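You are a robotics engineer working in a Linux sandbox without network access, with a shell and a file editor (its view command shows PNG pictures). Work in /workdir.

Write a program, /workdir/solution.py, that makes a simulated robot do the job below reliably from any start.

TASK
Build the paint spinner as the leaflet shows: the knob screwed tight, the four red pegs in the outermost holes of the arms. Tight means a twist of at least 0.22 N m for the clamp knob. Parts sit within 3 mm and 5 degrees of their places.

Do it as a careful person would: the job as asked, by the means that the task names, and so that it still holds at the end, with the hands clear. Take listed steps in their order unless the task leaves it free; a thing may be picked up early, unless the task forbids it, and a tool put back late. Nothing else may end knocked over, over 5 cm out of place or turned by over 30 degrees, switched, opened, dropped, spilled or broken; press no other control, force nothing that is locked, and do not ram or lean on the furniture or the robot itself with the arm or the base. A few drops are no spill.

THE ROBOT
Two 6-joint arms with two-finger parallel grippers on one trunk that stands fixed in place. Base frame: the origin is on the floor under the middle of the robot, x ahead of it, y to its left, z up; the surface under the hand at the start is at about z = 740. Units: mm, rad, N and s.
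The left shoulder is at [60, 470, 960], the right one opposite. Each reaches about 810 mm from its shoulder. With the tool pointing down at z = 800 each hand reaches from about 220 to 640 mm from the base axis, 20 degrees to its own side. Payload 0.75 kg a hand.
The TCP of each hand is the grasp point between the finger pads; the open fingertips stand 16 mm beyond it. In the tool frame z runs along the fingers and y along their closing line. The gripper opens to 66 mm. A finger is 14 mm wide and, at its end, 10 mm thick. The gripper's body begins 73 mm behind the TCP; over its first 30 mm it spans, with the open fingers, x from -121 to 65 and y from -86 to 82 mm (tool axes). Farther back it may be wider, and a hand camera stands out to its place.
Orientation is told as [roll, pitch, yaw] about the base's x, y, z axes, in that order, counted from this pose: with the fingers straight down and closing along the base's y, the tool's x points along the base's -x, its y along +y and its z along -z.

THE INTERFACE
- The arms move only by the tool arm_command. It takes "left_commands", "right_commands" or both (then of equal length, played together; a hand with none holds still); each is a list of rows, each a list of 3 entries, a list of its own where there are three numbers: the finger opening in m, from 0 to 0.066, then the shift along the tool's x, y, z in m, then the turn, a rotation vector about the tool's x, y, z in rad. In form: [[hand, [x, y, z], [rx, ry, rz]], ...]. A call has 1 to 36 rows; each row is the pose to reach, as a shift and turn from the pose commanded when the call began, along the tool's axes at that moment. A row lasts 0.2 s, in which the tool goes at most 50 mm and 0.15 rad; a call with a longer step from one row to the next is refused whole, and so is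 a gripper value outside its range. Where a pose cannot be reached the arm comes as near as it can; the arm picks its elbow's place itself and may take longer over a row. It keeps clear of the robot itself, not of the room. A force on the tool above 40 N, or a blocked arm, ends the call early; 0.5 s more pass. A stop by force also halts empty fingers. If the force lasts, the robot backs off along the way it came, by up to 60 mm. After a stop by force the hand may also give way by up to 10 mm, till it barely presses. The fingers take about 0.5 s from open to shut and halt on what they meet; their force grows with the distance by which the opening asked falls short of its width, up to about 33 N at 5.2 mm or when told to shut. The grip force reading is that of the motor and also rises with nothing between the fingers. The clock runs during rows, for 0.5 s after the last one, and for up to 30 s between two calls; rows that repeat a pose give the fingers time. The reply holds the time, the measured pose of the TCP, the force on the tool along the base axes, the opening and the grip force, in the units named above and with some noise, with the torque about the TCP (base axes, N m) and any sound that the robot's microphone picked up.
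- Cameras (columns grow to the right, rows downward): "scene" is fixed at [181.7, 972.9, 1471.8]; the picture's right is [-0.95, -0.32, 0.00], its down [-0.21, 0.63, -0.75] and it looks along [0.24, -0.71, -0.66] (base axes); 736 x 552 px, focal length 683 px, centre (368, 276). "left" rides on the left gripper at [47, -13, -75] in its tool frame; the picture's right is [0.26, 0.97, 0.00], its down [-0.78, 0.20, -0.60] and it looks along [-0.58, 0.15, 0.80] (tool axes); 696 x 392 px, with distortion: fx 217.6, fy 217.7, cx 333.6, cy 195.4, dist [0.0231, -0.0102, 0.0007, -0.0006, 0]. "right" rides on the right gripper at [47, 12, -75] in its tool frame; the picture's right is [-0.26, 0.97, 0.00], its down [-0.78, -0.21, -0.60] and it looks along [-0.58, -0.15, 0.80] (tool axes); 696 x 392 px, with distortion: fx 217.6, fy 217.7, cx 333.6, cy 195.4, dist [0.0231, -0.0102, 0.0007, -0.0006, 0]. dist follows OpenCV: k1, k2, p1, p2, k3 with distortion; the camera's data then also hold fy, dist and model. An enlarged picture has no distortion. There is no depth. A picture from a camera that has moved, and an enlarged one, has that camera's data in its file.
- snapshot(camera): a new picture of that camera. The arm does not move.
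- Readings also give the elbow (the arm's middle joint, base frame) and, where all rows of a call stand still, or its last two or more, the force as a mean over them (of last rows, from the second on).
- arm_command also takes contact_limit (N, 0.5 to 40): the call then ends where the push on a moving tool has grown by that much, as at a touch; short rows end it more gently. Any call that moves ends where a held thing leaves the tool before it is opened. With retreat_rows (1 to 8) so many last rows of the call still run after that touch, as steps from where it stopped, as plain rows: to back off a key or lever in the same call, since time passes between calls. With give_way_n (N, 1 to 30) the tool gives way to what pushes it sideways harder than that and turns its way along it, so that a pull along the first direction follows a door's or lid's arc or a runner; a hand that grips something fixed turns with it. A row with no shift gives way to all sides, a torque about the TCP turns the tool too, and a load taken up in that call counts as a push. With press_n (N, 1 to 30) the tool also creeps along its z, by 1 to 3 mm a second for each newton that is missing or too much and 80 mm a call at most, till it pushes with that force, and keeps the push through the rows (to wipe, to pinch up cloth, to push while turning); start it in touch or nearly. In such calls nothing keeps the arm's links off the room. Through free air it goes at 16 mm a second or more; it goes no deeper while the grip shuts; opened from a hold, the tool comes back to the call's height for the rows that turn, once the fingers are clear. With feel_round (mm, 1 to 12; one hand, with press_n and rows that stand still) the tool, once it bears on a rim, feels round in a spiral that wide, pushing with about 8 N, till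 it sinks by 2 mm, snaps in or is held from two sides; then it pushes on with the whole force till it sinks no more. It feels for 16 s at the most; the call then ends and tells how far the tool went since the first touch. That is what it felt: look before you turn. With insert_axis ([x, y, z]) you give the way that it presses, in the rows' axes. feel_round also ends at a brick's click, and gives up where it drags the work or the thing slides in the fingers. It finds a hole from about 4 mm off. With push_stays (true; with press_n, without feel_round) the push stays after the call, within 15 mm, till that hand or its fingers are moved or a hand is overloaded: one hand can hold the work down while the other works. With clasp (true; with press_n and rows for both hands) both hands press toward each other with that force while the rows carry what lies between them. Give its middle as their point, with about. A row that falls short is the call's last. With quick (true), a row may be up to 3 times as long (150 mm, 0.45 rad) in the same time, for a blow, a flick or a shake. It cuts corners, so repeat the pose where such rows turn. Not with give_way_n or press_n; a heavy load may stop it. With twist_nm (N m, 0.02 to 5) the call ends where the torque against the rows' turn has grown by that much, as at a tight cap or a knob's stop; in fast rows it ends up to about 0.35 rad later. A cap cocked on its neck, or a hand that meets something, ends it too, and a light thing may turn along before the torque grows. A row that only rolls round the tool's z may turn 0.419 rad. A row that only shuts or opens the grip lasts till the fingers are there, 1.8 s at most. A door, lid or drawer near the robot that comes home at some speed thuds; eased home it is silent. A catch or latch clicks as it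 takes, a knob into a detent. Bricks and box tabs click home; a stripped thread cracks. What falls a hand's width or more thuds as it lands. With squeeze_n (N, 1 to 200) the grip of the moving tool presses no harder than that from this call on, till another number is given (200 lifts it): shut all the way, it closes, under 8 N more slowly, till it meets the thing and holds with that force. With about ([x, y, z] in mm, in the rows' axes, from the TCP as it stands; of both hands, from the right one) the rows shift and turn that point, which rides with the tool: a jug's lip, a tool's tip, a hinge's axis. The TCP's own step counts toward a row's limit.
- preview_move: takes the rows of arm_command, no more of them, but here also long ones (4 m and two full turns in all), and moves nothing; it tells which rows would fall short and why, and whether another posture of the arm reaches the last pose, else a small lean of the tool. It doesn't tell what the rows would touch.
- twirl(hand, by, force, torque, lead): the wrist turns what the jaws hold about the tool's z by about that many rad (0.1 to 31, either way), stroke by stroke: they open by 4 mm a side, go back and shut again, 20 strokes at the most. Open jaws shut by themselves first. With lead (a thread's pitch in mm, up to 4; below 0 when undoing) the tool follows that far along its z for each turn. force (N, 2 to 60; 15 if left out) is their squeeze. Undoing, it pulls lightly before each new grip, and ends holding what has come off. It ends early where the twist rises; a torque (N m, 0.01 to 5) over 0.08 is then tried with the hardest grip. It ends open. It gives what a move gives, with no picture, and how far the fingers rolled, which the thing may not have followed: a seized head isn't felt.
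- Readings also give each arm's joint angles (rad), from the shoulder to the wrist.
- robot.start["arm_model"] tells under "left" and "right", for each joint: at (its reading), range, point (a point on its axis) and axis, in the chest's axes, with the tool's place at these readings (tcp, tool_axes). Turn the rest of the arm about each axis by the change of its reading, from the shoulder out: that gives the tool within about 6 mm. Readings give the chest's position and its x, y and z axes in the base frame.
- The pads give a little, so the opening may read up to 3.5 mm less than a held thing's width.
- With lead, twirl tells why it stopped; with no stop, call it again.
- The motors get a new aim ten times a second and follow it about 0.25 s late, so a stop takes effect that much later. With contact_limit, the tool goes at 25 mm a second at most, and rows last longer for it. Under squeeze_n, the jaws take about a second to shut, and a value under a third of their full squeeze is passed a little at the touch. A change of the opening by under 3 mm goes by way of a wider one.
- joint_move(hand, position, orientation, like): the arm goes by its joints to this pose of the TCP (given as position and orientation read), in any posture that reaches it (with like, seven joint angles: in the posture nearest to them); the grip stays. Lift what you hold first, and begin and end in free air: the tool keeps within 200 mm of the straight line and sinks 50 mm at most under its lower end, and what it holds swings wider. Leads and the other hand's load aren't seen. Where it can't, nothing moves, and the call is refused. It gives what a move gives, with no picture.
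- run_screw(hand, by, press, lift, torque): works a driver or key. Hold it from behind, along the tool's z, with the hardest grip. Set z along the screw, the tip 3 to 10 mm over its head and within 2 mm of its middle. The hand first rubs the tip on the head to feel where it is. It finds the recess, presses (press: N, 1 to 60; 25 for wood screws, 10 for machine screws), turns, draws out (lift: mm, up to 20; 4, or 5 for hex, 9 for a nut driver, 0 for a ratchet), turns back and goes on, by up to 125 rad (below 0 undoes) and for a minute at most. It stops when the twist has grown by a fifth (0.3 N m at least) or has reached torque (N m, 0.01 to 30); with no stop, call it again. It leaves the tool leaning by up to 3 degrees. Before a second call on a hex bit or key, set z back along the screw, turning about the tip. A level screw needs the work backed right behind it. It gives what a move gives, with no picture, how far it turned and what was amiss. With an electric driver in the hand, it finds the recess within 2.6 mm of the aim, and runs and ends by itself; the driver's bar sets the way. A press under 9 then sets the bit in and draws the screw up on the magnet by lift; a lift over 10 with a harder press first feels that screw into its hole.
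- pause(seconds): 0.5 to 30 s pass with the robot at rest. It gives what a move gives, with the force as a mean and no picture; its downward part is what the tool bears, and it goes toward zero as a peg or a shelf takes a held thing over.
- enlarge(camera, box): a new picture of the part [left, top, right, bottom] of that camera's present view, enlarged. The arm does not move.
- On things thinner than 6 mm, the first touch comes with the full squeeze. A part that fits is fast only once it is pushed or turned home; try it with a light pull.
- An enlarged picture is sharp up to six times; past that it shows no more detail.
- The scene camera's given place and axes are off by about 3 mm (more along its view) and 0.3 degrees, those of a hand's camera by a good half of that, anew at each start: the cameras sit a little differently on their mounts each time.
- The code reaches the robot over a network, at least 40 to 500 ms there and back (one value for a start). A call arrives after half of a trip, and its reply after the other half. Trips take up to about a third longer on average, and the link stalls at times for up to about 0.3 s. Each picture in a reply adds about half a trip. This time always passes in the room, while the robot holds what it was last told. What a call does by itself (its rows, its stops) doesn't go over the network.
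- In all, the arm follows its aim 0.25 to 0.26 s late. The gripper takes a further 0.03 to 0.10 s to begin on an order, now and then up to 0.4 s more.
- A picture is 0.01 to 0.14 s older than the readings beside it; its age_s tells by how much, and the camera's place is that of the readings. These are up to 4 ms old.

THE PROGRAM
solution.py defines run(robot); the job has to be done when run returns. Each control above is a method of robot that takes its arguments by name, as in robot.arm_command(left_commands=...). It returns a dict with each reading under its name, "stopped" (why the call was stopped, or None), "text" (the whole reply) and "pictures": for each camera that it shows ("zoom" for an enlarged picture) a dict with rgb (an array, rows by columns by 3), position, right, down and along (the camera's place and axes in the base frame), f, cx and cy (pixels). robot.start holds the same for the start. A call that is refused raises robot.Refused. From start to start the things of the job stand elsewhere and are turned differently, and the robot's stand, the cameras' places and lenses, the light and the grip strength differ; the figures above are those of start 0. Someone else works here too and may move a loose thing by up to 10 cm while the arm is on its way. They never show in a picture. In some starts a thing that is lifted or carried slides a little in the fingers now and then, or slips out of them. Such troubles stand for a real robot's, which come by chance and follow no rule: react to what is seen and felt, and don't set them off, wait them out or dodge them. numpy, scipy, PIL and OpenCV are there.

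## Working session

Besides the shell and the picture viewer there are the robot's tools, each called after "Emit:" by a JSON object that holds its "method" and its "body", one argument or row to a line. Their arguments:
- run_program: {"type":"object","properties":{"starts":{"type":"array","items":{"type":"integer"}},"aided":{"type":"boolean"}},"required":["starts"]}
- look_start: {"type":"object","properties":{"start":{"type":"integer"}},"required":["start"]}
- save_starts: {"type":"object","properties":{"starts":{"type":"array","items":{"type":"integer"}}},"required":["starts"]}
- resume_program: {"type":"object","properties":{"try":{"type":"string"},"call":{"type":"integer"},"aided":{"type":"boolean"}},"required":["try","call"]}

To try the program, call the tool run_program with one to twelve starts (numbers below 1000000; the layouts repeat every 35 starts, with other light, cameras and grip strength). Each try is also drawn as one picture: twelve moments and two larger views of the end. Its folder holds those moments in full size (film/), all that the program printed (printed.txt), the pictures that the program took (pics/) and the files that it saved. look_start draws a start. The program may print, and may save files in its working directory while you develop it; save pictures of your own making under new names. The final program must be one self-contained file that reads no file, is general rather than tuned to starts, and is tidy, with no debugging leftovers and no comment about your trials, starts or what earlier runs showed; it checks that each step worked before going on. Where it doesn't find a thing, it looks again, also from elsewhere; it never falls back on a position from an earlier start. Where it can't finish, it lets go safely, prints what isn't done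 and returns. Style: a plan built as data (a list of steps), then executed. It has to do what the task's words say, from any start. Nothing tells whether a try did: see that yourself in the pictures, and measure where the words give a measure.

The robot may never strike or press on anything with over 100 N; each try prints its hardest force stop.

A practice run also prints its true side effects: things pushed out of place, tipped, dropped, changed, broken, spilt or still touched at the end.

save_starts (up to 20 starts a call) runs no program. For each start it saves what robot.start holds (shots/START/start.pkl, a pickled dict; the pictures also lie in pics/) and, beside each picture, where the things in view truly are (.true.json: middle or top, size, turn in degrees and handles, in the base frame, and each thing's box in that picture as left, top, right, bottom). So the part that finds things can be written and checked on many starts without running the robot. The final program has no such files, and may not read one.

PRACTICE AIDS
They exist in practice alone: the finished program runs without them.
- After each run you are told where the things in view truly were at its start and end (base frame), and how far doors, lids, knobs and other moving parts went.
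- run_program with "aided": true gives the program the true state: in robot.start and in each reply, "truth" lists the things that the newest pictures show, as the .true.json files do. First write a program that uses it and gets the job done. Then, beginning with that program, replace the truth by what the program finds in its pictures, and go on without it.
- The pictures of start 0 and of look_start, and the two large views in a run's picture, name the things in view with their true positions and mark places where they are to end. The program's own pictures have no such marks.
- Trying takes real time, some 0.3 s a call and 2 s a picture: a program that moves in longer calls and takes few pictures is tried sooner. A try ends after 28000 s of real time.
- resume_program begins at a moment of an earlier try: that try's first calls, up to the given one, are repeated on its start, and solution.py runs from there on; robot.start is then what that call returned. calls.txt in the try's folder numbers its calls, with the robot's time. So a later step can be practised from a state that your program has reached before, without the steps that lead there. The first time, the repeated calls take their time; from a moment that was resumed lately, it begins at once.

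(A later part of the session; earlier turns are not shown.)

```bash
cd /workdir && cat src/h_calibration.py src/i_search.py src/j_planner.py
```

```text
# ---------------------------------------------------------------- calibration

# Planes on which pictures are flattened for matching: corner, two axes and size.
PLANES = [(np.array([150.0, -850, BOARD_Z]), np.array([1.0, 0, 0]), np.array([0, 1.0, 0]), (620, 1700)),
          (np.array([610.0, -260, 690]), np.array([0.59, 0, 0.81]), np.array([0, 1.0, 0]), (430, 860))]


def features(view, plane):
    """A view's features: rays (camera axes), places on the plane, descriptors, and which are on bare board."""
    corner, a, b, size = plane
    grid = np.float32(corner + np.arange(size[0])[None, :, None] * a) + np.float32(np.arange(size[1])[:, None, None] * b)
    farthest = min(620, abs((corner - view.eye) @ np.cross(a, b)) / 0.35)
    usable = view.shows(grid, 7) & (view.distance(grid) < farthest)
    x, y, w, h = cv2.boundingRect(usable.astype(np.uint8))
    if min(w, h) < 40:
        return None
    window = np.s_[y:y + h, x:x + w]
    colour = cv2.remap(view.rgb, view.project(grid[window]).astype(np.float32), None, cv2.INTER_CUBIC)
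    flat = cv2.cvtColor(colour, cv2.COLOR_RGB2GRAY)
    sift = cv2.SIFT_create(contrastThreshold=0.012, edgeThreshold=7, enable_precise_upscale=True)
    found = {k.pt: k for k in sift.detect(flat, usable[window].astype(np.uint8)) if 3 < k.size < 22}
    keys = sorted(found.values(), key=lambda k: -k.response)[:900]
    if len(keys) < 8:
        return None
    for key in keys:
        key.angle = 0
    keys, descriptors = sift.compute(flat, keys)
    places = np.array([corner + (k.pt[0] + x) * a + (k.pt[1] + y) * b for k in keys])
    rays = (places - view.eye) @ view.T[:3, :3]
    descriptors = np.sqrt(descriptors / descriptors.sum(1, keepdims=True))
    bare = cv2.blur(1.0 * (likeness(colour, view.brightness, KINDS["board"].colour) > 0.4), (25, 25)) > 0.8
    on_board = np.array([bare[int(k.pt[1]), int(k.pt[0])] and k.size < 10 and a[2] == 0 for k in keys])
    return rays / np.linalg.norm(rays, axis=1, keepdims=True), places, descriptors, on_board


def ray_gap(eye_a, ray_a, eye_b, ray_b):
    """By what angle two rays miss each other, and where they come nearest."""
    base = eye_b - eye_a
    normal_a, normal_b = np.cross(base, ray_a), np.cross(base, ray_b)
    gap = (normal_a * ray_b).sum(-1) / np.sqrt((normal_a ** 2 + normal_b ** 2).sum(-1) + 1e-9)
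    cos = (ray_a * ray_b).sum(-1)
    reach = ((base * ray_a).sum(-1) - cos * (base * ray_b).sum(-1)) / (1 - cos ** 2 + 1e-9)
    return gap, eye_a + reach[..., None] * ray_a


def matches(views, tolerance):
    """Pairs of rays to the same feature: two view numbers, two rays and 'on the board' a row."""
    rows = []
    for plane in PLANES:
        found = [(k, f) for k, f in enumerate(features(view, plane) for view in views) if f]
        for (i, (rays_i, at_i, desc_i, flat_i)), (j, (rays_j, at_j, desc_j, _)) in itertools.combinations(found, 2):
            unlike = np.sqrt(np.maximum(2 - 2 * desc_i @ desc_j.T, 0))
            unlike[np.linalg.norm(at_i[:, None] - at_j, axis=2) > 150] = 0.75
            best = unlike.argmin(1)
            first, second = np.partition(unlike, 1, axis=1)[:, :2].T
            good = (first < 0.8 * second) & (first < 0.5) & (unlike.argmin(0)[best] == np.arange(len(best)))
            a, b = rays_i[good], rays_j[best[good]]
            gap, _ = ray_gap(views[i].eye, a @ views[i].T[:3, :3].T, views[j].eye, b @ views[j].T[:3, :3].T)
            if (abs(gap) < tolerance).sum() >= 4:
                rows.append(np.c_[np.tile([i, j], (len(a), 1)), a, b, flat_i[good]][abs(gap) < tolerance])
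    return np.vstack(rows) if rows else np.zeros((0, 9))


def mount_by_fingers(views):
    """Where a hand's camera sits, from the edges of the open fingers in its views."""
    (z, x0, x1, inner, outer), (root, r0, r1, root_inner, root_outer) = FINGER[:2]
    corners = [(r0, root_inner, root), (x0, inner, z), (x1, inner, z), (x1, outer, z), (r1, root_outer, root)]
    fingers = [[(x, way * (WIDE_OPEN / 2 + y), z) for x, y, z in corners] for way in (-1, 1)]
    shape = Shape(lines=[line for finger in fingers for line in zip(finger, finger[1:])])
    view = views[0].unmasked()
    view.rgb = np.median([v.rgb for v in views], axis=0)
    T, support = fit([view], shape, view.tool, (2, 2, 2.5, 0.002, 0.002, 0.002), reach=4)
    return inv(T) @ view.T if support > 0.6 else view.arm.given_mount


def calibrate(arms, views):
    """Fits joint offsets, flex and camera mounts so that matched rays meet; tells whether they do."""
    mounts = [mount_by_fingers([view for view in views if view.arm is arm]) for arm in arms]
    pairs = matches(views, 0.15)
    if len(pairs) < 200:
        return False
    i, j = pairs[:, 0].astype(int), pairs[:, 1].astype(int)
    pair = i * len(views) + j
    flat = pairs[:, 8] > 0
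    weight = np.r_[np.minimum(1, np.sqrt(25 / np.bincount(pair)[pair])), np.ones(flat.sum())]
    spread = np.r_[np.tile([0.02, 0.012, 0.012, 0.05, 0.04, 0.04, 0.3, 0.25, 0.6, 0.003, 0.003, 0.003,
                            0.02, 0.02, 0.03, 0.03], 2), np.tile([0.25] * 3 + [0.0008] * 3, len(views))]

    def rays(x):
        x = x * spread
        for arm, mount, own in zip(arms, mounts, x[:32].reshape(2, 16)):
            arm.offsets, arm.mount = own[:6], nudged(pose(p=PAD), own[6:12]) @ pose(p=-PAD) @ mount
            arm.flex = np.r_[0, own[12:], 0]
        T = np.array([nudged(view.arm.pose_at(view.q), own) @ view.arm.mount
                      for view, own in zip(views, x[32:].reshape(-1, 6))])
        return (T[i, :3, 3], np.einsum("nab,nb->na", T[i, :3, :3], pairs[:, 2:5]),
                T[j, :3, 3], np.einsum("nab,nb->na", T[j, :3, :3], pairs[:, 5:8]))

    def misses(x):
        eye_a, ray_a, eye_b, ray_b = rays(x)
        spot = eye_a[flat] + ray_a[flat] * (BOARD_Z - eye_a[flat, 2:]) / np.minimum(ray_a[flat, 2:], -0.1)
        sight, across = spot - eye_b[flat], np.cross(ray_b[flat], np.cross(ray_b[flat], (eye_a - eye_b)[flat]))
        off_board = (sight * across).sum(1) / (np.linalg.norm(sight, axis=1) * np.linalg.norm(across, axis=1) + 1e-9)
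        return np.r_[ray_gap(eye_a, ray_a, eye_b, ray_b)[0], off_board / 1.7] / 0.0015

    x = np.zeros(len(spread))
    for scale in (30, 15, 8, 4, 2.5, 1.5, 1.5, 1.2, 1.2, 1.2):
        miss = misses(x)
        J = np.array([misses(x + step) - miss for step in 1e-3 * np.eye(len(x))]).T / 1e-3
        w = weight ** 2 / (1 + (miss / scale) ** 2) / max(1, scale / 2) ** 2
        x = x - np.linalg.solve(J.T @ (w[:, None] * J) + np.eye(len(x)), J.T @ (w * miss) + x)
    agree = abs(misses(x)) < 2
    for view in views:
        view.place()
    return agree.sum() > 150 and agree.mean() > 0.4


# ---------------------------------------------------------------- finding things

CELL = 1.5
BENCH = (215, -520, 760, 800)


def top_view(views, area, z, colour):
    """The views merged on a level grid: its points, their likeness to a colour, and the grain."""
    xs, ys = np.arange(area[0], area[2], CELL), np.arange(area[1], area[3], CELL)
    grid = np.dstack(np.broadcast_arrays(xs[:, None], ys, z)).astype(np.float32)
    total = np.zeros(grid.shape[:2] + (4,), np.float32)
    for view in views:
        window = np.s_[:, slice(*np.searchsorted(ys, view.eye[1] + np.array([-450, 450])))]
        if grid[window].shape[1] > 3:
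            distance = view.distance(grid[window])
            weight = view.shows(grid[window], 3) * (distance < 550) * (300 / distance) ** 3
            flat = sample(view.rgb, view.project(grid[window])).astype(np.float32)
            layers = np.dstack([likeness(flat, view.brightness, colour), grain(flat), np.ones_like(weight)])
            total[window] += weight[..., None] * layers
    merged = total[..., :3] / (total[..., 3:] + 0.05)
    return grid, merged[..., 0], cv2.GaussianBlur(merged[..., 1:], (0, 0), 0.8)


def candidates(views, name, area, count, floor=BOARD_Z, lying=False):
    """The likeliest poses of a thing that stands or lies on a floor, by its colour and its outline from above."""
    shape, kind = SHAPES[name], KINDS[name]
    rest, level = (on_its_side(name), shape.radius) if lying else (np.eye(4), kind.level)
    yaws = np.arange(0, kind.period, 0.085) if kind.period > 2 and name != "board" else [0.0]
    yaws = np.arange(24) * np.pi / 12 if lying else yaws
    grid, alike, field = top_view(views, area, floor + level, kind.colour)
    half = int(np.hypot(*apply(rest, shape.skin)[:, :2].T).max() / CELL) + 6
    span = CELL * np.arange(-half, half + 1)
    cut = np.stack(np.broadcast_arrays(span[:, None], span, level), -1).reshape(-1, 3)
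    scores = []
    for yaw in yaws:
        distance = shape.distance(apply(inv(pose(rot_z(yaw)) @ rest), cut)).reshape(len(span), -1)
        body, around = 1.0 * (distance < 0), 1.0 * (abs(distance - 5) < 3)
        edge = grain(cv2.GaussianBlur(100 * body.astype(np.float32), (0, 0), 0.6)[..., None].repeat(3, 2), 30)
        kernels = [body / body.sum() - around / around.sum(), *np.moveaxis(edge / np.linalg.norm(edge, axis=2).sum(), 2, 0)]
        scores.append(sum(cv2.filter2D(np.ascontiguousarray(layer), -1, np.float32(kernel), borderType=cv2.BORDER_CONSTANT)
                          for layer, kernel in zip((alike, field[..., 0], field[..., 1]), kernels)))
    best, found = np.max(scores, axis=0), []
    for _ in range(count):
        cell = np.unravel_index(best.argmax(), best.shape)
        found.append((best[cell], upright(*grid[cell][:2], floor, yaws[np.argmax([s[cell] for s in scores])]) @ rest))
        best[np.linalg.norm(grid - grid[cell], axis=2) < np.clip(2 * shape.radius, 24, 50)] = -1
    return found


def slanting_bars(views, name, area):
    """Poses of a bar that lies at any slant, from the space that has its colour in all views that show it."""
    axes = steps(area[0], area[2], 5), steps(area[1], area[3], 5), steps(TABLE_Z, 885, 5)
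    grid = np.stack(np.meshgrid(*axes), -1).reshape(-1, len(axes[2]), 3).astype(np.float32)
    votes = 0
    for view in views:
        alike = sample(likeness(view.rgb, view.brightness, KINDS[name].colour), view.project(grid)) > 0.2
        votes = votes + view.shows(grid) * np.where(alike, 1, -9)
    points = grid[votes >= 2].astype(float)
    if len(points) < 60:
        return []
    pairs = np.random.default_rng(0).choice(points, (300, 2))
    body = max((points[np.linalg.norm(np.cross(points - a, unit(b - a)), axis=1) < 14] for a, b in pairs if norm(b - a) > 30),
               key=len, default=points)
    middle = body.mean(0)
    along = np.linalg.svd(body - middle, full_matrices=False)[2][0]
    R = rot_z(heading(along)) @ rot_y(-np.arcsin(along[2]))
    low, high = np.percentile((body - middle) @ along, (1, 99))
    return [pose(R, middle + x * along - z * R[:, 2]) @ pose(rot((roll, 0, 0)))
            for x in ((low + high) / 2, low + 103, high - 103) for z in (6, 1) for roll in (0, -0.35, 0.35)]


def tipped(T):
    """A pose, and the same tipped over a little to each side."""
    return [T] + [shifted(T, 4 * UP) @ pose(rot(0.42 * rot_z(k * np.pi / 4)[:, 0])) for k in range(8)]


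# ---------------------------------------------------------------- choosing grips and places

# How far the fingers may lean from a part's axis: for fine work, for a far part, to stand up
# a fallen one, and to carry it as it lies.
LEANS = (-0.3, -0.15, 0.0, 0.15, 0.3, 0.45, 0.58, 0.68, 0.76)
FAR_LEANS = LEANS + (0.86, 0.96)
RIGHTING = (-0.76, 0.86, 0.96)
CROSSWISE = tuple(way * (np.pi / 2 + lean) for way in (-1, 1) for lean in (-0.3, 0.0, 0.3))
MOVE_COST = 1.5
HANDOVER = np.array([400.0, -35.0])


@dataclasses.dataclass(frozen=True)
class Grip:
    """Which arm holds a part, where along it, and how far the fingers lean about their closing line."""
    arm: Arm
    name: str
    along: float
    lean: float

    def on_part(self, roll=0.0):
        """The tool's pose in the part's axes."""
        hold = HOLDS[self.name]
        height = max(hold.height, 2 + 3.5 * np.cos(self.lean) + 5.4 * abs(np.sin(self.lean)) + 18 * abs(roll))
        return upright(self.along, hold.across, height) @ pose(rot((roll, 0, 0))) @ tool_pose((0, 0, 0), 0, self.lean) @ pose(p=-PAD)

    @property
    def opening(self):
        return min(HOLDS[self.name].width + 18, WIDE_OPEN)

    @property
    def crosswise(self):
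        return self.lean in CROSSWISE

    @property
    def slant(self):
        """How far the fingers are from plumb when the part is set down."""
        return abs(abs(self.lean) - self.crosswise * np.pi / 2)

    @property
    def cost(self):
        return (self.slant / 0.65) ** 2 + max(0.0, abs(self.along) - 30) / 35 + 6 * self.crosswise


@dataclasses.dataclass
class Reach:
    """A way to have a hand on a part that stands at T, with the loose things that are in its way."""
    cost: float = np.inf
    grip: Grip = None
    T: np.ndarray = None
    tool: np.ndarray = None
    blockers: tuple = ()


def any_grip(name, arms, leans=FAR_LEANS):
    """The grips on a part, and what each costs."""
    leans = sorted({*leans, *(-lean for lean in leans if symmetry(name))})
    grips = [Grip(arm, name, along, lean) for arm in arms for along in HOLDS[name].along for lean in leans]
    return {grip: grip.cost for grip in grips}


def symmetry(name):
    """The turn after which a part can be gripped in the same way; 0 if any will do."""
    return np.pi if len(HOLDS[name].along) > 1 else 0.0


def hand_points(arm, tool, opening):
    return apply(tool, hand_shape(arm.sign, round(opening)).skin)


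def crowding(points, things):
    """The cost of being at these points among the things, and the loose ones that would have to go."""
    if points[:, 2].min() < TABLE_Z + 0.5:
        return np.inf, ()
    cost, blockers = 0.0, ()
    for thing in things:
        room = thing.gap(points)
        if thing.name == "board":
            cost += np.inf if room < -1 else 0.0
        elif room < 2.5:
            cost, blockers = cost + (2 * MOVE_COST if thing.loose else np.inf), blockers + (thing,)
        else:
            cost += max(0.0, 1 - room / 14) ** 2
    return cost, blockers


def cheapest(T, offers, things, picking=False, way=None):
    """The cheapest way to have a hand on a part at T, and to draw it along a way if there is one;
    offers gives the grips and what each costs otherwise."""
    ways, shifts = [], [np.zeros(3)] if way is None else np.outer(steps(0, 1, 0.25), way)
    for grip, cost in offers.items():
        period = symmetry(grip.name)
        for roll in (0.0, -0.12, 0.12, -0.24, 0.24) if period and picking else (0.0,):
            on_part = grip.on_part(roll)
            for yaw in np.arange(0, 2 * np.pi - 0.01, period or np.pi / 12):
                tool = T @ pose(rot_z(yaw)) @ on_part
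                strain = max(grip.arm.strain(shifted(tool, shift)) for shift in shifts)
                ways.append(Reach(cost + 10 * abs(roll) + strain, grip, T, tool))
    best = Reach()
    for reach in sorted(ways, key=lambda reach: reach.cost):
        if reach.cost >= best.cost:
            break
        points = hand_points(reach.grip.arm, reach.tool, reach.grip.opening)
        swept = [points + shift for shift in shifts] + [points[::3] + height * UP for height in (25, 50)]
        cost, reach.blockers = crowding(np.vstack(swept), things)
        reach.cost += cost
        best = min(best, reach, key=lambda reach: reach.cost)
    return best


def seatings(name, goals, arms, things):
    """For each grip that can hold a part steadily at one of its goals, the best way to do so."""
    found = {}
    for grip in any_grip(name, arms, LEANS):
        best = min((cheapest(goal, {grip: 1.7 * grip.cost}, things) for goal in goals), key=lambda way: way.cost)
        if best.cost < 4:
            found[grip] = best
    return found


def free_spots(thing, board, clouds, lying):
    """Poses in which a part can stand or lie on the board, clear of the clouds of points, and the room round each."""
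    period = symmetry(thing.name)
    yaws = np.arange(6) * np.pi / 3 if lying else np.arange(0, period, np.pi / 12) if period else [0]
    grid = itertools.product(steps(-165, 165, 22), steps(-435, 435, 22), yaws)
    spots = np.array([board.T @ upright(x, y, 0, yaw) for x, y, yaw in grid])
    half = 60 if lying else thing.shape.skin[:, 1].max()
    spine = np.outer(steps(-95, 95, 20) if period else [0.0], (1, 0, 0))
    points = np.einsum("nab,kb->nka", spots[:, :3, :3], spine) + spots[:, None, :3, 3]
    room = np.min([plan_gap(points, cloud).min(1) for cloud in clouds], axis=0) - half
    middle = points[:, abs(spine[:, 0]) < 55]
    good = (room > 12) & (plan_gap(middle, board.skin).max(1) < -min(half + 12, 45))
    return spots[good] @ (on_its_side(thing.name) if lying else np.eye(4)), room[good]


def stretch(grip, places):
    """Roughly what it costs to reach as far as these places with a grip."""
    beyond = np.linalg.norm(places - SHOULDER[grip.arm.side][:2], axis=1) - 200 * np.sin(grip.slant) - 560
    return (np.maximum(0, beyond) / 25) ** 2


def stopover(thing, onward, arms, things, coming=(), keep_out=(), shun=None, held=None):
    """The cheapest way to pick a part up and stand it where one of the onward grips can take it,
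    also when the coming things are there.  A fallen part may first have to be laid elsewhere."""
    board = next(other for other in things if other.name == "board")
    clouds = [other.skin for other in [*things, *coming] if other is not board] + [*keep_out]
    leans = RIGHTING + CROSSWISE if thing.lying else FAR_LEANS
    picks = [Reach(0.0, held)] if held else [cheapest(thing.T, any_grip(thing.name, [arm], leans), things, True) for arm in arms]
    best = (np.inf, Reach(), Reach())
    for pick in filter(lambda pick: pick.grip, picks):
        spots, room = free_spots(thing, board, clouds, pick.grip.crosswise)
        offers = any_grip(thing.name, arms, RIGHTING) if pick.grip.crosswise else onward
        xy = spots[:, :2, 3]
        guess = np.maximum(0, 1 - room / 50) + np.linalg.norm(xy - thing.at[:2], axis=1) / 600
        if shun is not None:
            guess += 1.5 * np.maximum(0, 1 - np.linalg.norm(xy - shun, axis=1) / 200)
        later = np.min([cost + stretch(grip, xy) for grip, cost in offers.items()], axis=0)
        bound, tried = pick.cost + guess + later + stretch(pick.grip, xy), 0
        for k in np.argsort(bound):
            if bound[k] > best[0] - 0.15 or tried > (12 if best[0] < np.inf else 60):
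                break
            put = cheapest(spots[k], {pick.grip: 0.0}, things)
            if put.grip and not put.blockers:
                tried += 1
                cost = pick.cost + guess[k] + put.cost + cheapest(spots[k], offers, [*things, *coming]).cost
                best = min(best, (cost, pick, put), key=lambda option: option[0])
    return best


def choose_site(foot, builder, things):
    """Where the foot should stand for the work, and the loose things in the way of getting it there."""
    board = next(other for other in things if other.name == "board")
    grid = [(x, y, 0) for x in steps(-110, 110, 15) for y in steps(-380, 380, 15)]
    sites = np.vstack([foot.at, apply(board.T, grid)])
    slide = np.linalg.norm(sites - foot.at, axis=1)
    near, far = (np.linalg.norm(sites[:, :2] - SHOULDER[arm.side][:2], axis=1) for arm in (builder, builder.partner))
    cost = (0.8 * (slide > 0) + slide / 400 + (np.maximum(0, near - 520) / 45) ** 2 + (np.maximum(0, far - 770) / 45) ** 2
            + (np.maximum(0, 240 - np.linalg.norm(sites[:, :2] - HANDOVER * (1, builder.sign), axis=1)) / 45) ** 2)
    track = foot.at + np.linspace(0, 1, 12)[:, None, None] * (sites - foot.at)
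    in_way = {}
    for thing in things:
        if thing is not board:
            in_way[thing] = (plan_gap(track, thing.skin).min(0) < 76) & (slide > 0)
            if thing.name != "bowl":
                in_way[thing] |= plan_gap(sites, thing.skin) < (150 if thing.loose else 140)
            cost += np.where(in_way[thing], 0.6 * MOVE_COST if thing.loose else np.inf, 0)
    best = cost.argmin()
    return upright(*sites[best][:2], foot.at[2]), [thing for thing in in_way if in_way[thing][best]]
```

```bash
cd /workdir && cat src/k_bench.py
```

```text
# ---------------------------------------------------------------- looking and moving about

CONTENTS = ("board", "holder", "foot", "bowl", "blue arm", "orange arm", "hub", "knob", "bearing") + 4 * ("peg",)
ROTOR = ("hub", "blue arm", "orange arm", "knob", "peg")
LEAFLET_ON_BOARD = pose(rot_y(-0.941), (200, -3, -6))
# Tool poses (x, y, z, yaw, lean) from which the bench is first pictured.
SURVEY = {
    "left": [(300, 560, 1000, 0, 0.15), (420, 520, 1000, 0, 0.5), (400, 250, 980, -0.2, 0.5), (280, 250, 1000, 0.5, 0.1),
             (300, 60, 960, -0.9, 0.1), (430, 90, 960, -0.5, 0.45), (400, 200, 940, -1.7, 0), (520, 260, 940, -2.6, -0.3)],
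    "right": [(290, -350, 1000, 0, 0.15), (430, -330, 1000, -0.2, 0.5), (480, -250, 950, -1.0, 0.1),
              (290, -170, 1000, -0.3, 0.15), (430, -90, 960, 0.4, 0.5), (300, -60, 960, 0.9, 0.1), (420, -220, 940, 1.7, 0),
              (580, -230, 930, 2.7, -0.4)],
}
SEEN = 0.45
ASKEW = (3, 3, 3, 0.1, 0.1, 0.1)


class Bench:
    """The two arms, what is known of the things before them, and the part in hand."""

    def __init__(self, robot):
        self.robot = robot
        self.arms = left, right = Arm(robot, "left"), Arm(robot, "right")
        left.partner, right.partner = right, left
        self.things = []
        self.held = self.grip = self.in_hand = None

    def named(self, name):
        return next(thing for thing in self.things if thing.name == name)

    def but(self, *these):
        return [thing for thing in self.things if thing not in these]

    def travel(self, arm, goal, alone=True, sag=0.0):
        """Takes a hand up, over the things and down to goal; the other one first gets out of its way."""
        if alone:
            self.park(arm.partner)
        load, speed = hand_shape(arm.sign, round(arm.width)).skin[::3], 35.0
        laden = self.held and self.grip.arm is arm
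        if laden:
            load, speed = np.vstack([load, apply(self.in_hand, self.held.shape.skin)]), 15.0
        start, leaflet = arm.T, [thing for thing in self.things if thing.name == "leaflet"]
        swept = np.vstack([apply(T, load[::5]) for T in [start] + arm.line(start, goal, 45)])
        top = BODY_EDGE[1] + 15 if swept[:, 0].min() < BODY_EDGE[0] + 40 else BOARD_Z + 45
        top = max([top] + [thing.skin[:, 2].max() for thing in self.but(self.held, *leaflet)
                           if plan_gap(swept, thing.skin).min() < 40])
        drop = max(T[2, 3] - apply(T, load)[:, 2].min() for T in [start] + arm.line(start, goal, 45))
        up, over = (shifted(T, max(0.0, top + 18 + sag + drop - T[2, 3]) * UP) for T in (start, goal))
        for back in (0, 50, 100, 150):
            stops = [start, up] + [shifted(T, (-back, 0, 0)) for T in (up, over) if back] + [over, goal]
            legs = [arm.line(a, b, speed) for a, b in zip(stops, stops[1:])]
            if all(thing.gap(apply(T, load)) > 6 for thing in leaflet for leg in legs[1:-1] for T in leg[:-1]):
                break
        arm.follow(sum(legs, []))
        if not laden:
            arm.resync()

    def park(self, arm):
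        rest = tool_pose((260, arm.sign * 520, 1030))
        if norm(arm.T[:3, 3] - rest[:3, 3]) > 40:
            self.travel(arm, rest, alone=False)

    def snapshot(self, arm):
        return View(self.robot.snapshot(camera=arm.side)["pictures"][arm.side], arm)

    def closeup(self, arm, centres, radius):
        """An enlarged picture of the surroundings of some points."""
        lens = self.robot.start["pictures"][arm.side]
        size = np.array(lens["rgb"].shape[1::-1])
        local = apply(inv(arm.T @ arm.mount), centres).reshape(-1, 3)
        pixels, span = local[:, :2] / local[:, 2:] * lens["f"] + (lens["cx"], lens["cy"]), radius / local[:, 2:] * lens["f"]
        low, high = np.clip((pixels - span).min(0), 0, size), np.clip((pixels + span).max(0), 0, size)
        half = size / 2 * np.clip(((high - low) / size).max(), 1 / 6, 1)
        middle = np.clip((low + high) / 2, half, size - half)
        box = [int(x) for x in np.r_[middle - half, middle + half]]
        return View(self.robot.enlarge(camera=arm.side, box=box)["pictures"]["zoom"], arm)

    def screens(self, thing):
        """The things that may hide some of this one."""
        return [(other.shape, other.T) for other in self.but(thing, self.held) if other.name not in ("board", "leaflet")
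                and norm(other.at - thing.at) < other.shape.size + thing.shape.size + 120]

    def stances(self, thing):
        """How a thing may stand at its place, on the board, on the table or across the edge: poses and spreads."""
        T = upright(*thing.at[:2], BOARD_Z, heading(thing.T[:3, 0]))
        flat, found = (6, 6, 1.5, 0.008, 0.008, 0.15), []
        if thing.name == "board":
            return [(T, flat)]
        board = self.named("board")
        local = apply(inv(board.T), T[:3, 3])
        beyond = abs(local[:2]) - board.shape.skin[:, :2].max(0)
        out, past = board.T[:3, beyond.argmax()] * np.sign(local[beyond.argmax()]), beyond.max()
        extent = (thing.shape.skin[thing.shape.skin[:, 2] < 2] @ T[:3, :3].T @ out).max()
        if past < 4:
            found.append((T, flat))
        if -4 < past < extent + 2 and extent > 10:
            edge = pose(p=T[:3, 3] - past * out)
            tilt = np.arcsin((BOARD_Z - TABLE_Z) / (max(past, 0) + extent))
            found.append((edge @ pose(rot(tilt * np.cross(UP, out))) @ inv(edge) @ T, (6, 6, 2.5, 0.06, 0.06, 0.15)))
        if past > min(extent - 4, 15):
            found.append((shifted(T, (TABLE_Z - BOARD_Z) * UP), flat))
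        return found

    def fit_resting(self, thing, views, reach):
        """Fits a thing that rests near where it is thought to be; gives its pose and the support for it."""
        if not thing.on_bench:
            level = inv(thing.T) @ pose(p=thing.skin.mean(0))
            return fit(views, thing.shape, thing.T, ASKEW, self.screens(thing), reach, 0.15 * thing.lying, level)
        period = KINDS[thing.name].period
        turn = 0.0 if not period else period / 2 if period < 2 else min(0.07, reach / thing.shape.radius)
        return max((fit(views, thing.shape, T, spread, self.screens(thing), reach, turn) for T, spread in self.stances(thing)),
                   key=lambda found: found[1])

    def search(self, thing, views, guesses):
        """Of the guesses, the one that fits best and is no other thing: its merit and its pose."""
        best = (0.0, guesses[0][1])
        for score, T in sorted(guesses, key=lambda guess: -guess[0]):
            trial = Thing(thing.name, T)
            near = [view for view in views if view.shows(apply(T, [(0, 0, KINDS[thing.name].level)]), 5)[0]]
            near = sorted(views if thing.shape.size > 200 else near, key=lambda view: -norm(view.eye - trial.at))
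            if near and score > best[0]:
                trial.T, support = self.fit_resting(trial, near if thing.shape.size > 200 else near[-4:], 6)
                body = np.vstack([trial.skin, trial.skin.mean(0)])
                if all(other.gap(body) > -3 for other in self.but(thing) if other.name not in ("board", "leaflet")):
                    best = max(best, (score * support, trial.T), key=lambda found: found[0])
        return best

    def lookout(self, point, before, arms):
        """Pictures a point from close by and above, from another side than the views before."""
        options = []
        for arm, yaw, lean in itertools.product(arms, np.arange(12) * np.pi / 6, (-0.55, -0.3, 0.0, 0.3, 0.5)):
            T = tool_pose((0, 0, 0), yaw, lean)
            T = shifted(T, point - apply(T, (-20, 0, 180)))
            T[2, 3] = max(T[2, 3], 915)
            eye = apply(T, arm.mount[:3, 3])
            same = sum(np.exp(-norm(eye - view.eye) / 70) for view in before)
            options.append((0.3 * arm.strain(T) + (angle(eye - point, UP) / 0.6) ** 2 + 3 * same, arm, T))
        for cost, arm, T in sorted(options, key=lambda option: option[0]):
            if cost < np.inf and crowding(hand_points(arm, T, WIDE_OPEN), self.things)[0] < 0.1:
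                self.travel(arm, T)
                arm.fingers(WIDE_OPEN)
                return [self.snapshot(arm)]
        return []

    def guesses(self, thing, views, point):
        """How a part may have come to rest round a point: on the bench or in the bowl, upright or not."""
        reach = 130 + thing.shape.radius
        area = (*(point[:2] - reach), *(point[:2] + reach))
        floors = [BOARD_Z] + [bowl.at[2] + 3 for bowl in self.but(thing) if bowl.name == "bowl" and not bowl.loose]
        found = [guess for floor in floors for guess in candidates(views, thing.name, area, 5, floor)]
        if thing.name in ROLLERS:
            found += [guess for floor in floors + [TABLE_Z] for guess in candidates(views, thing.name, area, 3, floor, True)]
        return found + [(0.8, T) for T in slanting_bars(views, thing.name, area)] if symmetry(thing.name) else found

    def find(self, thing):
        """Looks for a thing at its last place and round it, from several sides, and then all over the bench."""
        grid = [np.array([x, y, BOARD_Z]) for x in (320, 470, 620) for y in steps(-400, 680, 180)]
        last, views = np.r_[thing.at[:2], min(thing.at[2], 830)], []
        thing.lost = True
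        for point in 4 * [last] + sorted(grid, key=lambda point: norm(point - last)):
            views = views[-3:] + self.lookout(point, views, self.arms)
            merit, T = 0.0, thing.T
            if point is last and not thing.on_bench and len(views) > 1:
                T, merit = max((self.fit_resting(Thing(thing.name, T), views, 8) for T in tipped(thing.T)), key=lambda f: f[1])
            if merit < 0.6:
                merit, T = self.search(thing, views, self.guesses(thing, views, point))
            if merit > SEEN:
                thing.T, thing.lost = T, False
                return
        raise Trouble(f"the {thing.name} is nowhere to be seen")

    def survey(self):
        """Pictures the bench, calibrates the hands and finds everything."""
        views = []
        for arm in self.arms:
            self.park(arm)
        for shift in (0, 35, -35):
            for arm in self.arms:
                for x, y, z, yaw, lean in SURVEY[arm.side]:
                    arm.move(tool_pose((x - abs(shift), y + shift, z), yaw + shift / 150, lean), 35)
                    views.append(self.snapshot(arm))
                self.park(arm)
            if calibrate(self.arms, views):
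                break
        else:
            raise Trouble("the hands' pictures do not agree")
        self.things, missing = [], []
        guesses = {name: candidates(views, name, BENCH, CONTENTS.count(name) + 3) for name in set(CONTENTS)}
        for name in CONTENTS:
            thing = Thing(name, np.eye(4), loose=name in HOLDS)
            merit, thing.T = self.search(thing, views, guesses[name])
            (self.things if merit > SEEN or name == "board" else missing).append(thing)
        leaflet = Thing("leaflet", self.named("board").T @ LEAFLET_ON_BOARD)
        T, support = fit(views, leaflet.shape, leaflet.T, (2, 12, 8, 0.02, 0.01, 0.02), reach=16)
        self.things.append(Thing("leaflet", T) if support > SEEN else leaflet)
        for thing in missing:
            self.find(thing)
            self.things.append(thing)
```

```bash
cd /workdir && cat src/l_hands.py
```

```text
# ---------------------------------------------------------------- taking and setting parts

STEADY = (4, 4, 1.5, 0.01, 0.01, 0.05)
ASKEW = (3, 3, 3, 0.06, 0.06, 0.1)
IN_FINGERS = (2, 1, 1.5, 0.006, 0.04, 0.006)
BY_THE_RIM = (2, 0.3, 2, 0.02, 0.03, 0.02)
ON_ITS_SEAT = (0.5, 0.5, 4, 0.02, 0.02, 0.1)
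# Ways in which a part may have moved in the fingers: a swivel and a slide toward the tips.
SLIPS = [(0, 0), (0, 4), (0, -4), (0.2, 0), (-0.2, 0), (0, 8), (0, -8), (0.45, 0), (-0.45, 0)]


def first_of(measured, assumed):
    return assumed if measured is None else measured


def sits(T, target):
    """Whether a part at T is in its place, as far as pictures tell."""
    off = inv(target) @ T
    return norm(off[:2, 3]) < 2.5 and abs(off[2, 3]) < 2.8 and angle(off[:3, 2], UP) < 0.08


def fresh_spot(misses, sight):
    """Where to try next, from the measured place of a seat; that is least sure along the line of sight."""
    grid = np.array(list(itertools.product(steps(-4, 4, 0.25), repeat=2)))

    def nearness(spots, to):
        return np.exp(-0.5 * ((spots - to) ** 2).sum(-1) / 0.8 ** 2)

    along, across = grid @ sight, grid @ (sight[::-1] * (1, -1))
    chance = np.exp(-0.5 * ((along / 1.6) ** 2 + (across / 0.9) ** 2))
    for miss in misses:
        chance *= 1 - 0.9 * nearness(grid, miss)
    return grid[(nearness(grid[:, None], grid) @ chance).argmax()]


class Hands(Bench):
    """Takes one part at a time, keeps track of it in the fingers and sets it down."""

    def review(self, arm, near):
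        """Checks that the loose things round a point are still there; tells which have moved."""
        view, moved = self.snapshot(arm), []
        if self.held:
            view.screens = [(self.held.shape, view.tool @ self.in_hand)]
        for thing in self.but(self.held):
            if thing.loose and norm(thing.at - near) < 150 + thing.shape.radius:
                shown, whole = (len(outline(v, thing.shape, thing.T, others)[0])
                                for v, others in ((view, self.screens(thing)), (view.unmasked(), ())))
                if shown > 0.5 * whole and fit([view], thing.shape, thing.T, STEADY, self.screens(thing), 5)[1] < 0.4:
                    reach = 120 + thing.shape.radius
                    area = (*(thing.at[:2] - reach), *(thing.at[:2] + reach))
                    merit, T = self.search(thing, [view], candidates([view], thing.name, area, 4))
                    if merit > SEEN and norm(T[:3, 3] - thing.at) > 6:
                        thing.T, moved = T, moved + [thing]
        return moved

    def take(self, thing, reach):
        """Looks at a part from close by and grips it."""
        arm, grip, tool = reach.grip.arm, reach.grip, reach.tool
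        on_part = inv(reach.T) @ tool
        self.travel(arm, shifted(tool, 75 * UP))
        arm.fingers(grip.opening)
        if self.review(arm, thing.at):
            raise Trouble("something has been moved")
        views = []
        for height in (45, 20):
            arm.move(shifted(tool, height * UP), 15)
            views.append(self.picture(arm, thing, apply(tool, PAD)))
            T, support = (self.fit_standing(thing, views, 8) if thing.at[2] < BOARD_Z + 10 else
                          fit(views, thing.shape, thing.T, ASKEW, self.screens(thing), 5))
            if support < SEEN:
                self.find(thing)
                raise Trouble(f"the {thing.name} was not where it had been")
            thing.T = T
            tool = turned_like(T, on_part, tool, symmetry(thing.name))
        tool[2, 3] += max(0.0, min(self.floor(thing) - thing.at[2], 3))
        arm.settle(shifted(tool, 6 * UP), 1.0, 4)
        arm.move(tool, 3, free=False)
        if arm.T[2, 3] - tool[2, 3] < -0.5 or norm(arm.T[:2, 3] - tool[:2, 3]) > 1.5:
            arm.move(tool, 3, free=False)
        arm.relax()
        width = arm.fingers(0)
        self.held, self.grip, thing.loose = thing, grip, True
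        self.in_hand = inv(turned_like(thing.T, grip.on_part(), tool, symmetry(thing.name))) @ thing.T
        if not self.gripping():
            self.let_go()
            raise Trouble(f"the fingers closed to {width:.0f} mm on the {thing.name}")

    def floor(self, thing):
        """The height of the board or the table, whichever is nearer to a thing's bottom."""
        return min(BOARD_Z, TABLE_Z, key=lambda z: abs(z - thing.at[2]))

    def gripping(self):
        width = HOLDS[self.held.name].width
        return max(width - 4.5, 1.2) < self.grip.arm.width < width + 3

    def lift(self, height=20):
        arm = self.grip.arm
        arm.move(shifted(arm.T, height * UP), 5, free=False)
        self.check_grip()

    def bring(self, goal):
        self.travel(self.grip.arm, goal)
        self.check_grip()

    def check_grip(self):
        if not self.gripping():
            raise Trouble(f"the {self.held.name} has slipped")

    def picture(self, arm, thing, point):
        """A closeup of a small thing, or of a big one round a point."""
        if thing.shape.radius < 30:
            return self.closeup(arm, thing.skin.mean(0), thing.shape.size / 2 + 22)
        return self.closeup(arm, point, 130 if thing.name == "bowl" else 70)

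    def measure_held(self, view):
        """Finds how the held part sits in the fingers; it may have slid or swivelled between the pads."""
        thing, best = self.held, (None, 0.0)
        shape, spread, reach, turn = (SHAPES["collar"], BY_THE_RIM, 2, 0.15) if thing.name == "bowl" else (
            thing.shape, IN_FINGERS, 4, 0.0)
        for swivel, slide in SLIPS:
            in_hand = pose(rot_y(swivel), PAD + (0, 0, slide)) @ pose(p=-PAD) @ self.in_hand
            thing.T = view.tool @ in_hand
            T, support = fit([view], shape, thing.T, spread, self.screens(thing), reach, turn, inv(in_hand) @ pose(p=PAD))
            best = (T, support) if support > best[1] + 0.05 else best
            if best[1] > 0.68:
                break
        if best[1] < SEEN or not self.gripping():
            raise Trouble(f"the {thing.name} is not seen in the fingers")
        thing.T, self.in_hand = best[0], inv(view.tool) @ best[0]
        view.screens = [(thing.shape, thing.T)]

    def lower(self, tool, free, push):
        """Lowers the hand in short steps to a pose and a little beyond, or till it bears on something.
        Above the height free nothing is in the way."""
        arm = self.grip.arm
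        for height in steps(-push, arm.T[2, 3] - tool[2, 3], 3.0)[-2::-1]:
            arm.move(shifted(tool, height * UP), 3, free=height > free)
            if arm.T[2, 3] - tool[2, 3] - height > 2.5 and height < free:
                break

    def let_go(self):
        arm, thing = self.grip.arm, self.held
        thing.T, self.held = arm.T @ self.in_hand, None
        arm.relax()
        arm.fingers(self.grip.opening)
        arm.move(shifted(arm.T, 45 * UP), 8, free=False)

    def stand(self, reach):
        """Stands the held part on the board."""
        arm, thing = self.grip.arm, self.held
        self.bring(shifted(reach.tool, 50 * UP))
        if self.review(arm, reach.T[:3, 3]):
            raise Trouble("something has been moved")
        arm.move(shifted(reach.tool, 15 * UP), 10)
        self.measure_held(self.held_picture())
        tool = turned_like(reach.T, inv(self.in_hand), reach.tool, symmetry(thing.name))
        arm.settle(shifted(tool, 6 * UP), 1.5, 2)
        self.lower(tool, 3, 3)
        self.let_go()
        T, support = self.fit_standing(thing, [self.picture(arm, thing, apply(tool, PAD))], 8)
        if support > SEEN:
            thing.T = T
        else:
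            self.find(thing)

    def locate(self, seat, views, reach=5.0, turn=0.06):
        """Measures a seat by the part that carries it; gives its pose, or None if it is not seen.
        The spinner as a whole is taken to have shifted and turned as that part has."""
        parent, pivot = self.named(seat.on), pose(p=seat.at)
        spins = parent.name in ROTOR
        spread = (4, 4, 1.2, 0.012, 0.012, 0.1) if spins else (4, 4, 0.7, 0.003, 0.003, 0.1)
        T, support = fit(views, SHAPES[seat.sight or seat.on], parent.T, spread, self.screens(parent), reach, turn * spins)
        if support < SEEN:
            return None
        axis, moved = pose(p=parent.at), np.r_[T[:2, 3] - parent.at[:2], 0]
        spin = axis @ pose(rot_z(rotvec(inv(parent.T) @ T)[2])) @ inv(axis)
        for thing in self.things:
            if thing.name in HOLDS and not thing.loose:
                thing.T = shifted(spin @ thing.T if thing.name in ROTOR else thing.T, moved)
        return T @ pivot

    def line_up(self, seat, tool, turn):
        """Brings the held part over its seat and measures both; gives the seat's pose and the tool's for it."""
        arm, thing, parent = self.grip.arm, self.held, self.named(seat.on)
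        over, views, target = (seat.depth + 13) * UP, [], parent.T @ pose(p=seat.at)
        if thing.name == "bowl":
            self.bring(shifted(tool, over + 20 * UP))
        else:
            self.bring(shifted(tool, over) @ pose(p=(-15, 38 * arm.sign, -30)))
            views = [self.closeup(arm, target[:3, 3], 20 if seat.sight else 45)]
            views[0].screens = [(thing.shape, arm.T @ self.in_hand)]
            target = self.locate(seat, views, 7, 0.8 if parent.name == "hub" else 0.15)
            if target is None:
                target = self.locate(seat, views, 7, 0.8)
            if target is None:
                raise Trouble(f"the {parent.name} is not seen")
        self.measure_held(self.held_picture())
        tool = turned_like(target @ turn, inv(self.in_hand), tool, symmetry(thing.name))
        arm.move(shifted(tool, over + 20 * UP), 12)
        for _ in range(3):
            arm.settle(shifted(tool, over), 1.5, 2, 6)
            view = self.held_picture()
            self.measure_held(view)
            target = first_of(self.locate(seat, views + [view], 2 if views else 6), target)
            before, tool = tool, turned_like(target @ turn, inv(self.in_hand), tool, symmetry(thing.name))
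            if norm(tool[:3, 3] - before[:3, 3]) < 5:
                break
        return target, tool

    def work_in(self, seat, tool, misses):
        """Lowers the held part on its seat.  Where it bears short of it, it is lifted a little and tried
        close by: at a fresh spot if it has missed, round about if it has entered and catches on an edge."""
        arm, caught = self.grip.arm, None
        sight = unit((apply(tool @ self.in_hand, (0, 0, 0)) - apply(tool, arm.mount[:3, 3]))[:2])
        for peck in range(9):
            if caught is None:
                aim = shifted(tool, np.r_[fresh_spot(misses, sight), 0])
                arm.settle(shifted(aim, (seat.depth + 3) * UP), 0.6, 4, 4)
            else:
                aim = shifted(tool, caught * (1, 1, 0) + 1.8 * rot_z(2.4 * peck)[:, 0])
                arm.move(shifted(aim, (caught[2] + 2.5) * UP), 3, free=False)
            self.lower(aim, seat.depth + 1, 1.5 if seat.part == "peg" else 3)
            off = arm.T[:3, 3] - tool[:3, 3]
            if off[2] < 2.8:
                break
            if off[2] > seat.depth - 3.5:
                misses.append(off[:2])
                caught = None
            elif caught is None or off[2] < caught[2] - 2:
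                caught = off
        return off[:2]

    def seat(self, seat, reach):
        """Lines the held part up over its seat by sight, lowers it on and lets go."""
        arm, thing, tool, misses = self.grip.arm, self.held, reach.tool, []
        turn = pose((inv(self.named(seat.on).T) @ reach.T)[:3, :3])
        for _ in range(4):
            target, tool = self.line_up(seat, tool, turn)
            spot = self.work_in(seat, tool, misses)
            view = self.held_picture()
            self.measure_held(view)
            target = self.recheck(seat, view, target)
            if sits(thing.T, target):
                break
            misses.append(spot)
            self.lift(tool[2, 3] + seat.depth + 10 - arm.T[2, 3])
        else:
            raise Trouble(f"the {thing.name} does not go on")
        self.let_go()
        self.check_seated(arm, thing, seat, target)

    def recheck(self, seat, view, target):
        """A seat's pose now; those on the rotor give way at a touch."""
        return first_of(self.locate(seat, [view], 3), target) if seat.on in ROTOR else target

    def held_picture(self):
        arm, thing = self.grip.arm, self.held
        return self.closeup(arm, apply(arm.T @ self.in_hand, 10 * UP), 50 if thing.shape.radius > 30 else 36)

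    def check_seated(self, arm, thing, seat, target):
        """Looks whether a part that was let go sits in its place, and notes it as a part of the spinner."""
        parent = self.named(seat.on)
        view = self.closeup(arm, target[:3, 3] + 10 * UP, 130 if thing.name == "bowl" else 50)
        target = self.recheck(seat, view, target)
        guess = turned_like(target, np.eye(4), thing.T, 0.0)
        T, support = fit([view], thing.shape, guess, ON_ITS_SEAT if thing.name != "bowl" else STEADY, self.screens(thing),
                         2, 0.8 if thing.name == "hub" else 0.0)
        if support < SEEN or not sits(T, target):
            raise Trouble(f"the {thing.name} is not in its place")
        thing.T, thing.loose = turned_like(parent.T @ pose(p=seat.at), np.eye(4), T, 0.0), False
```

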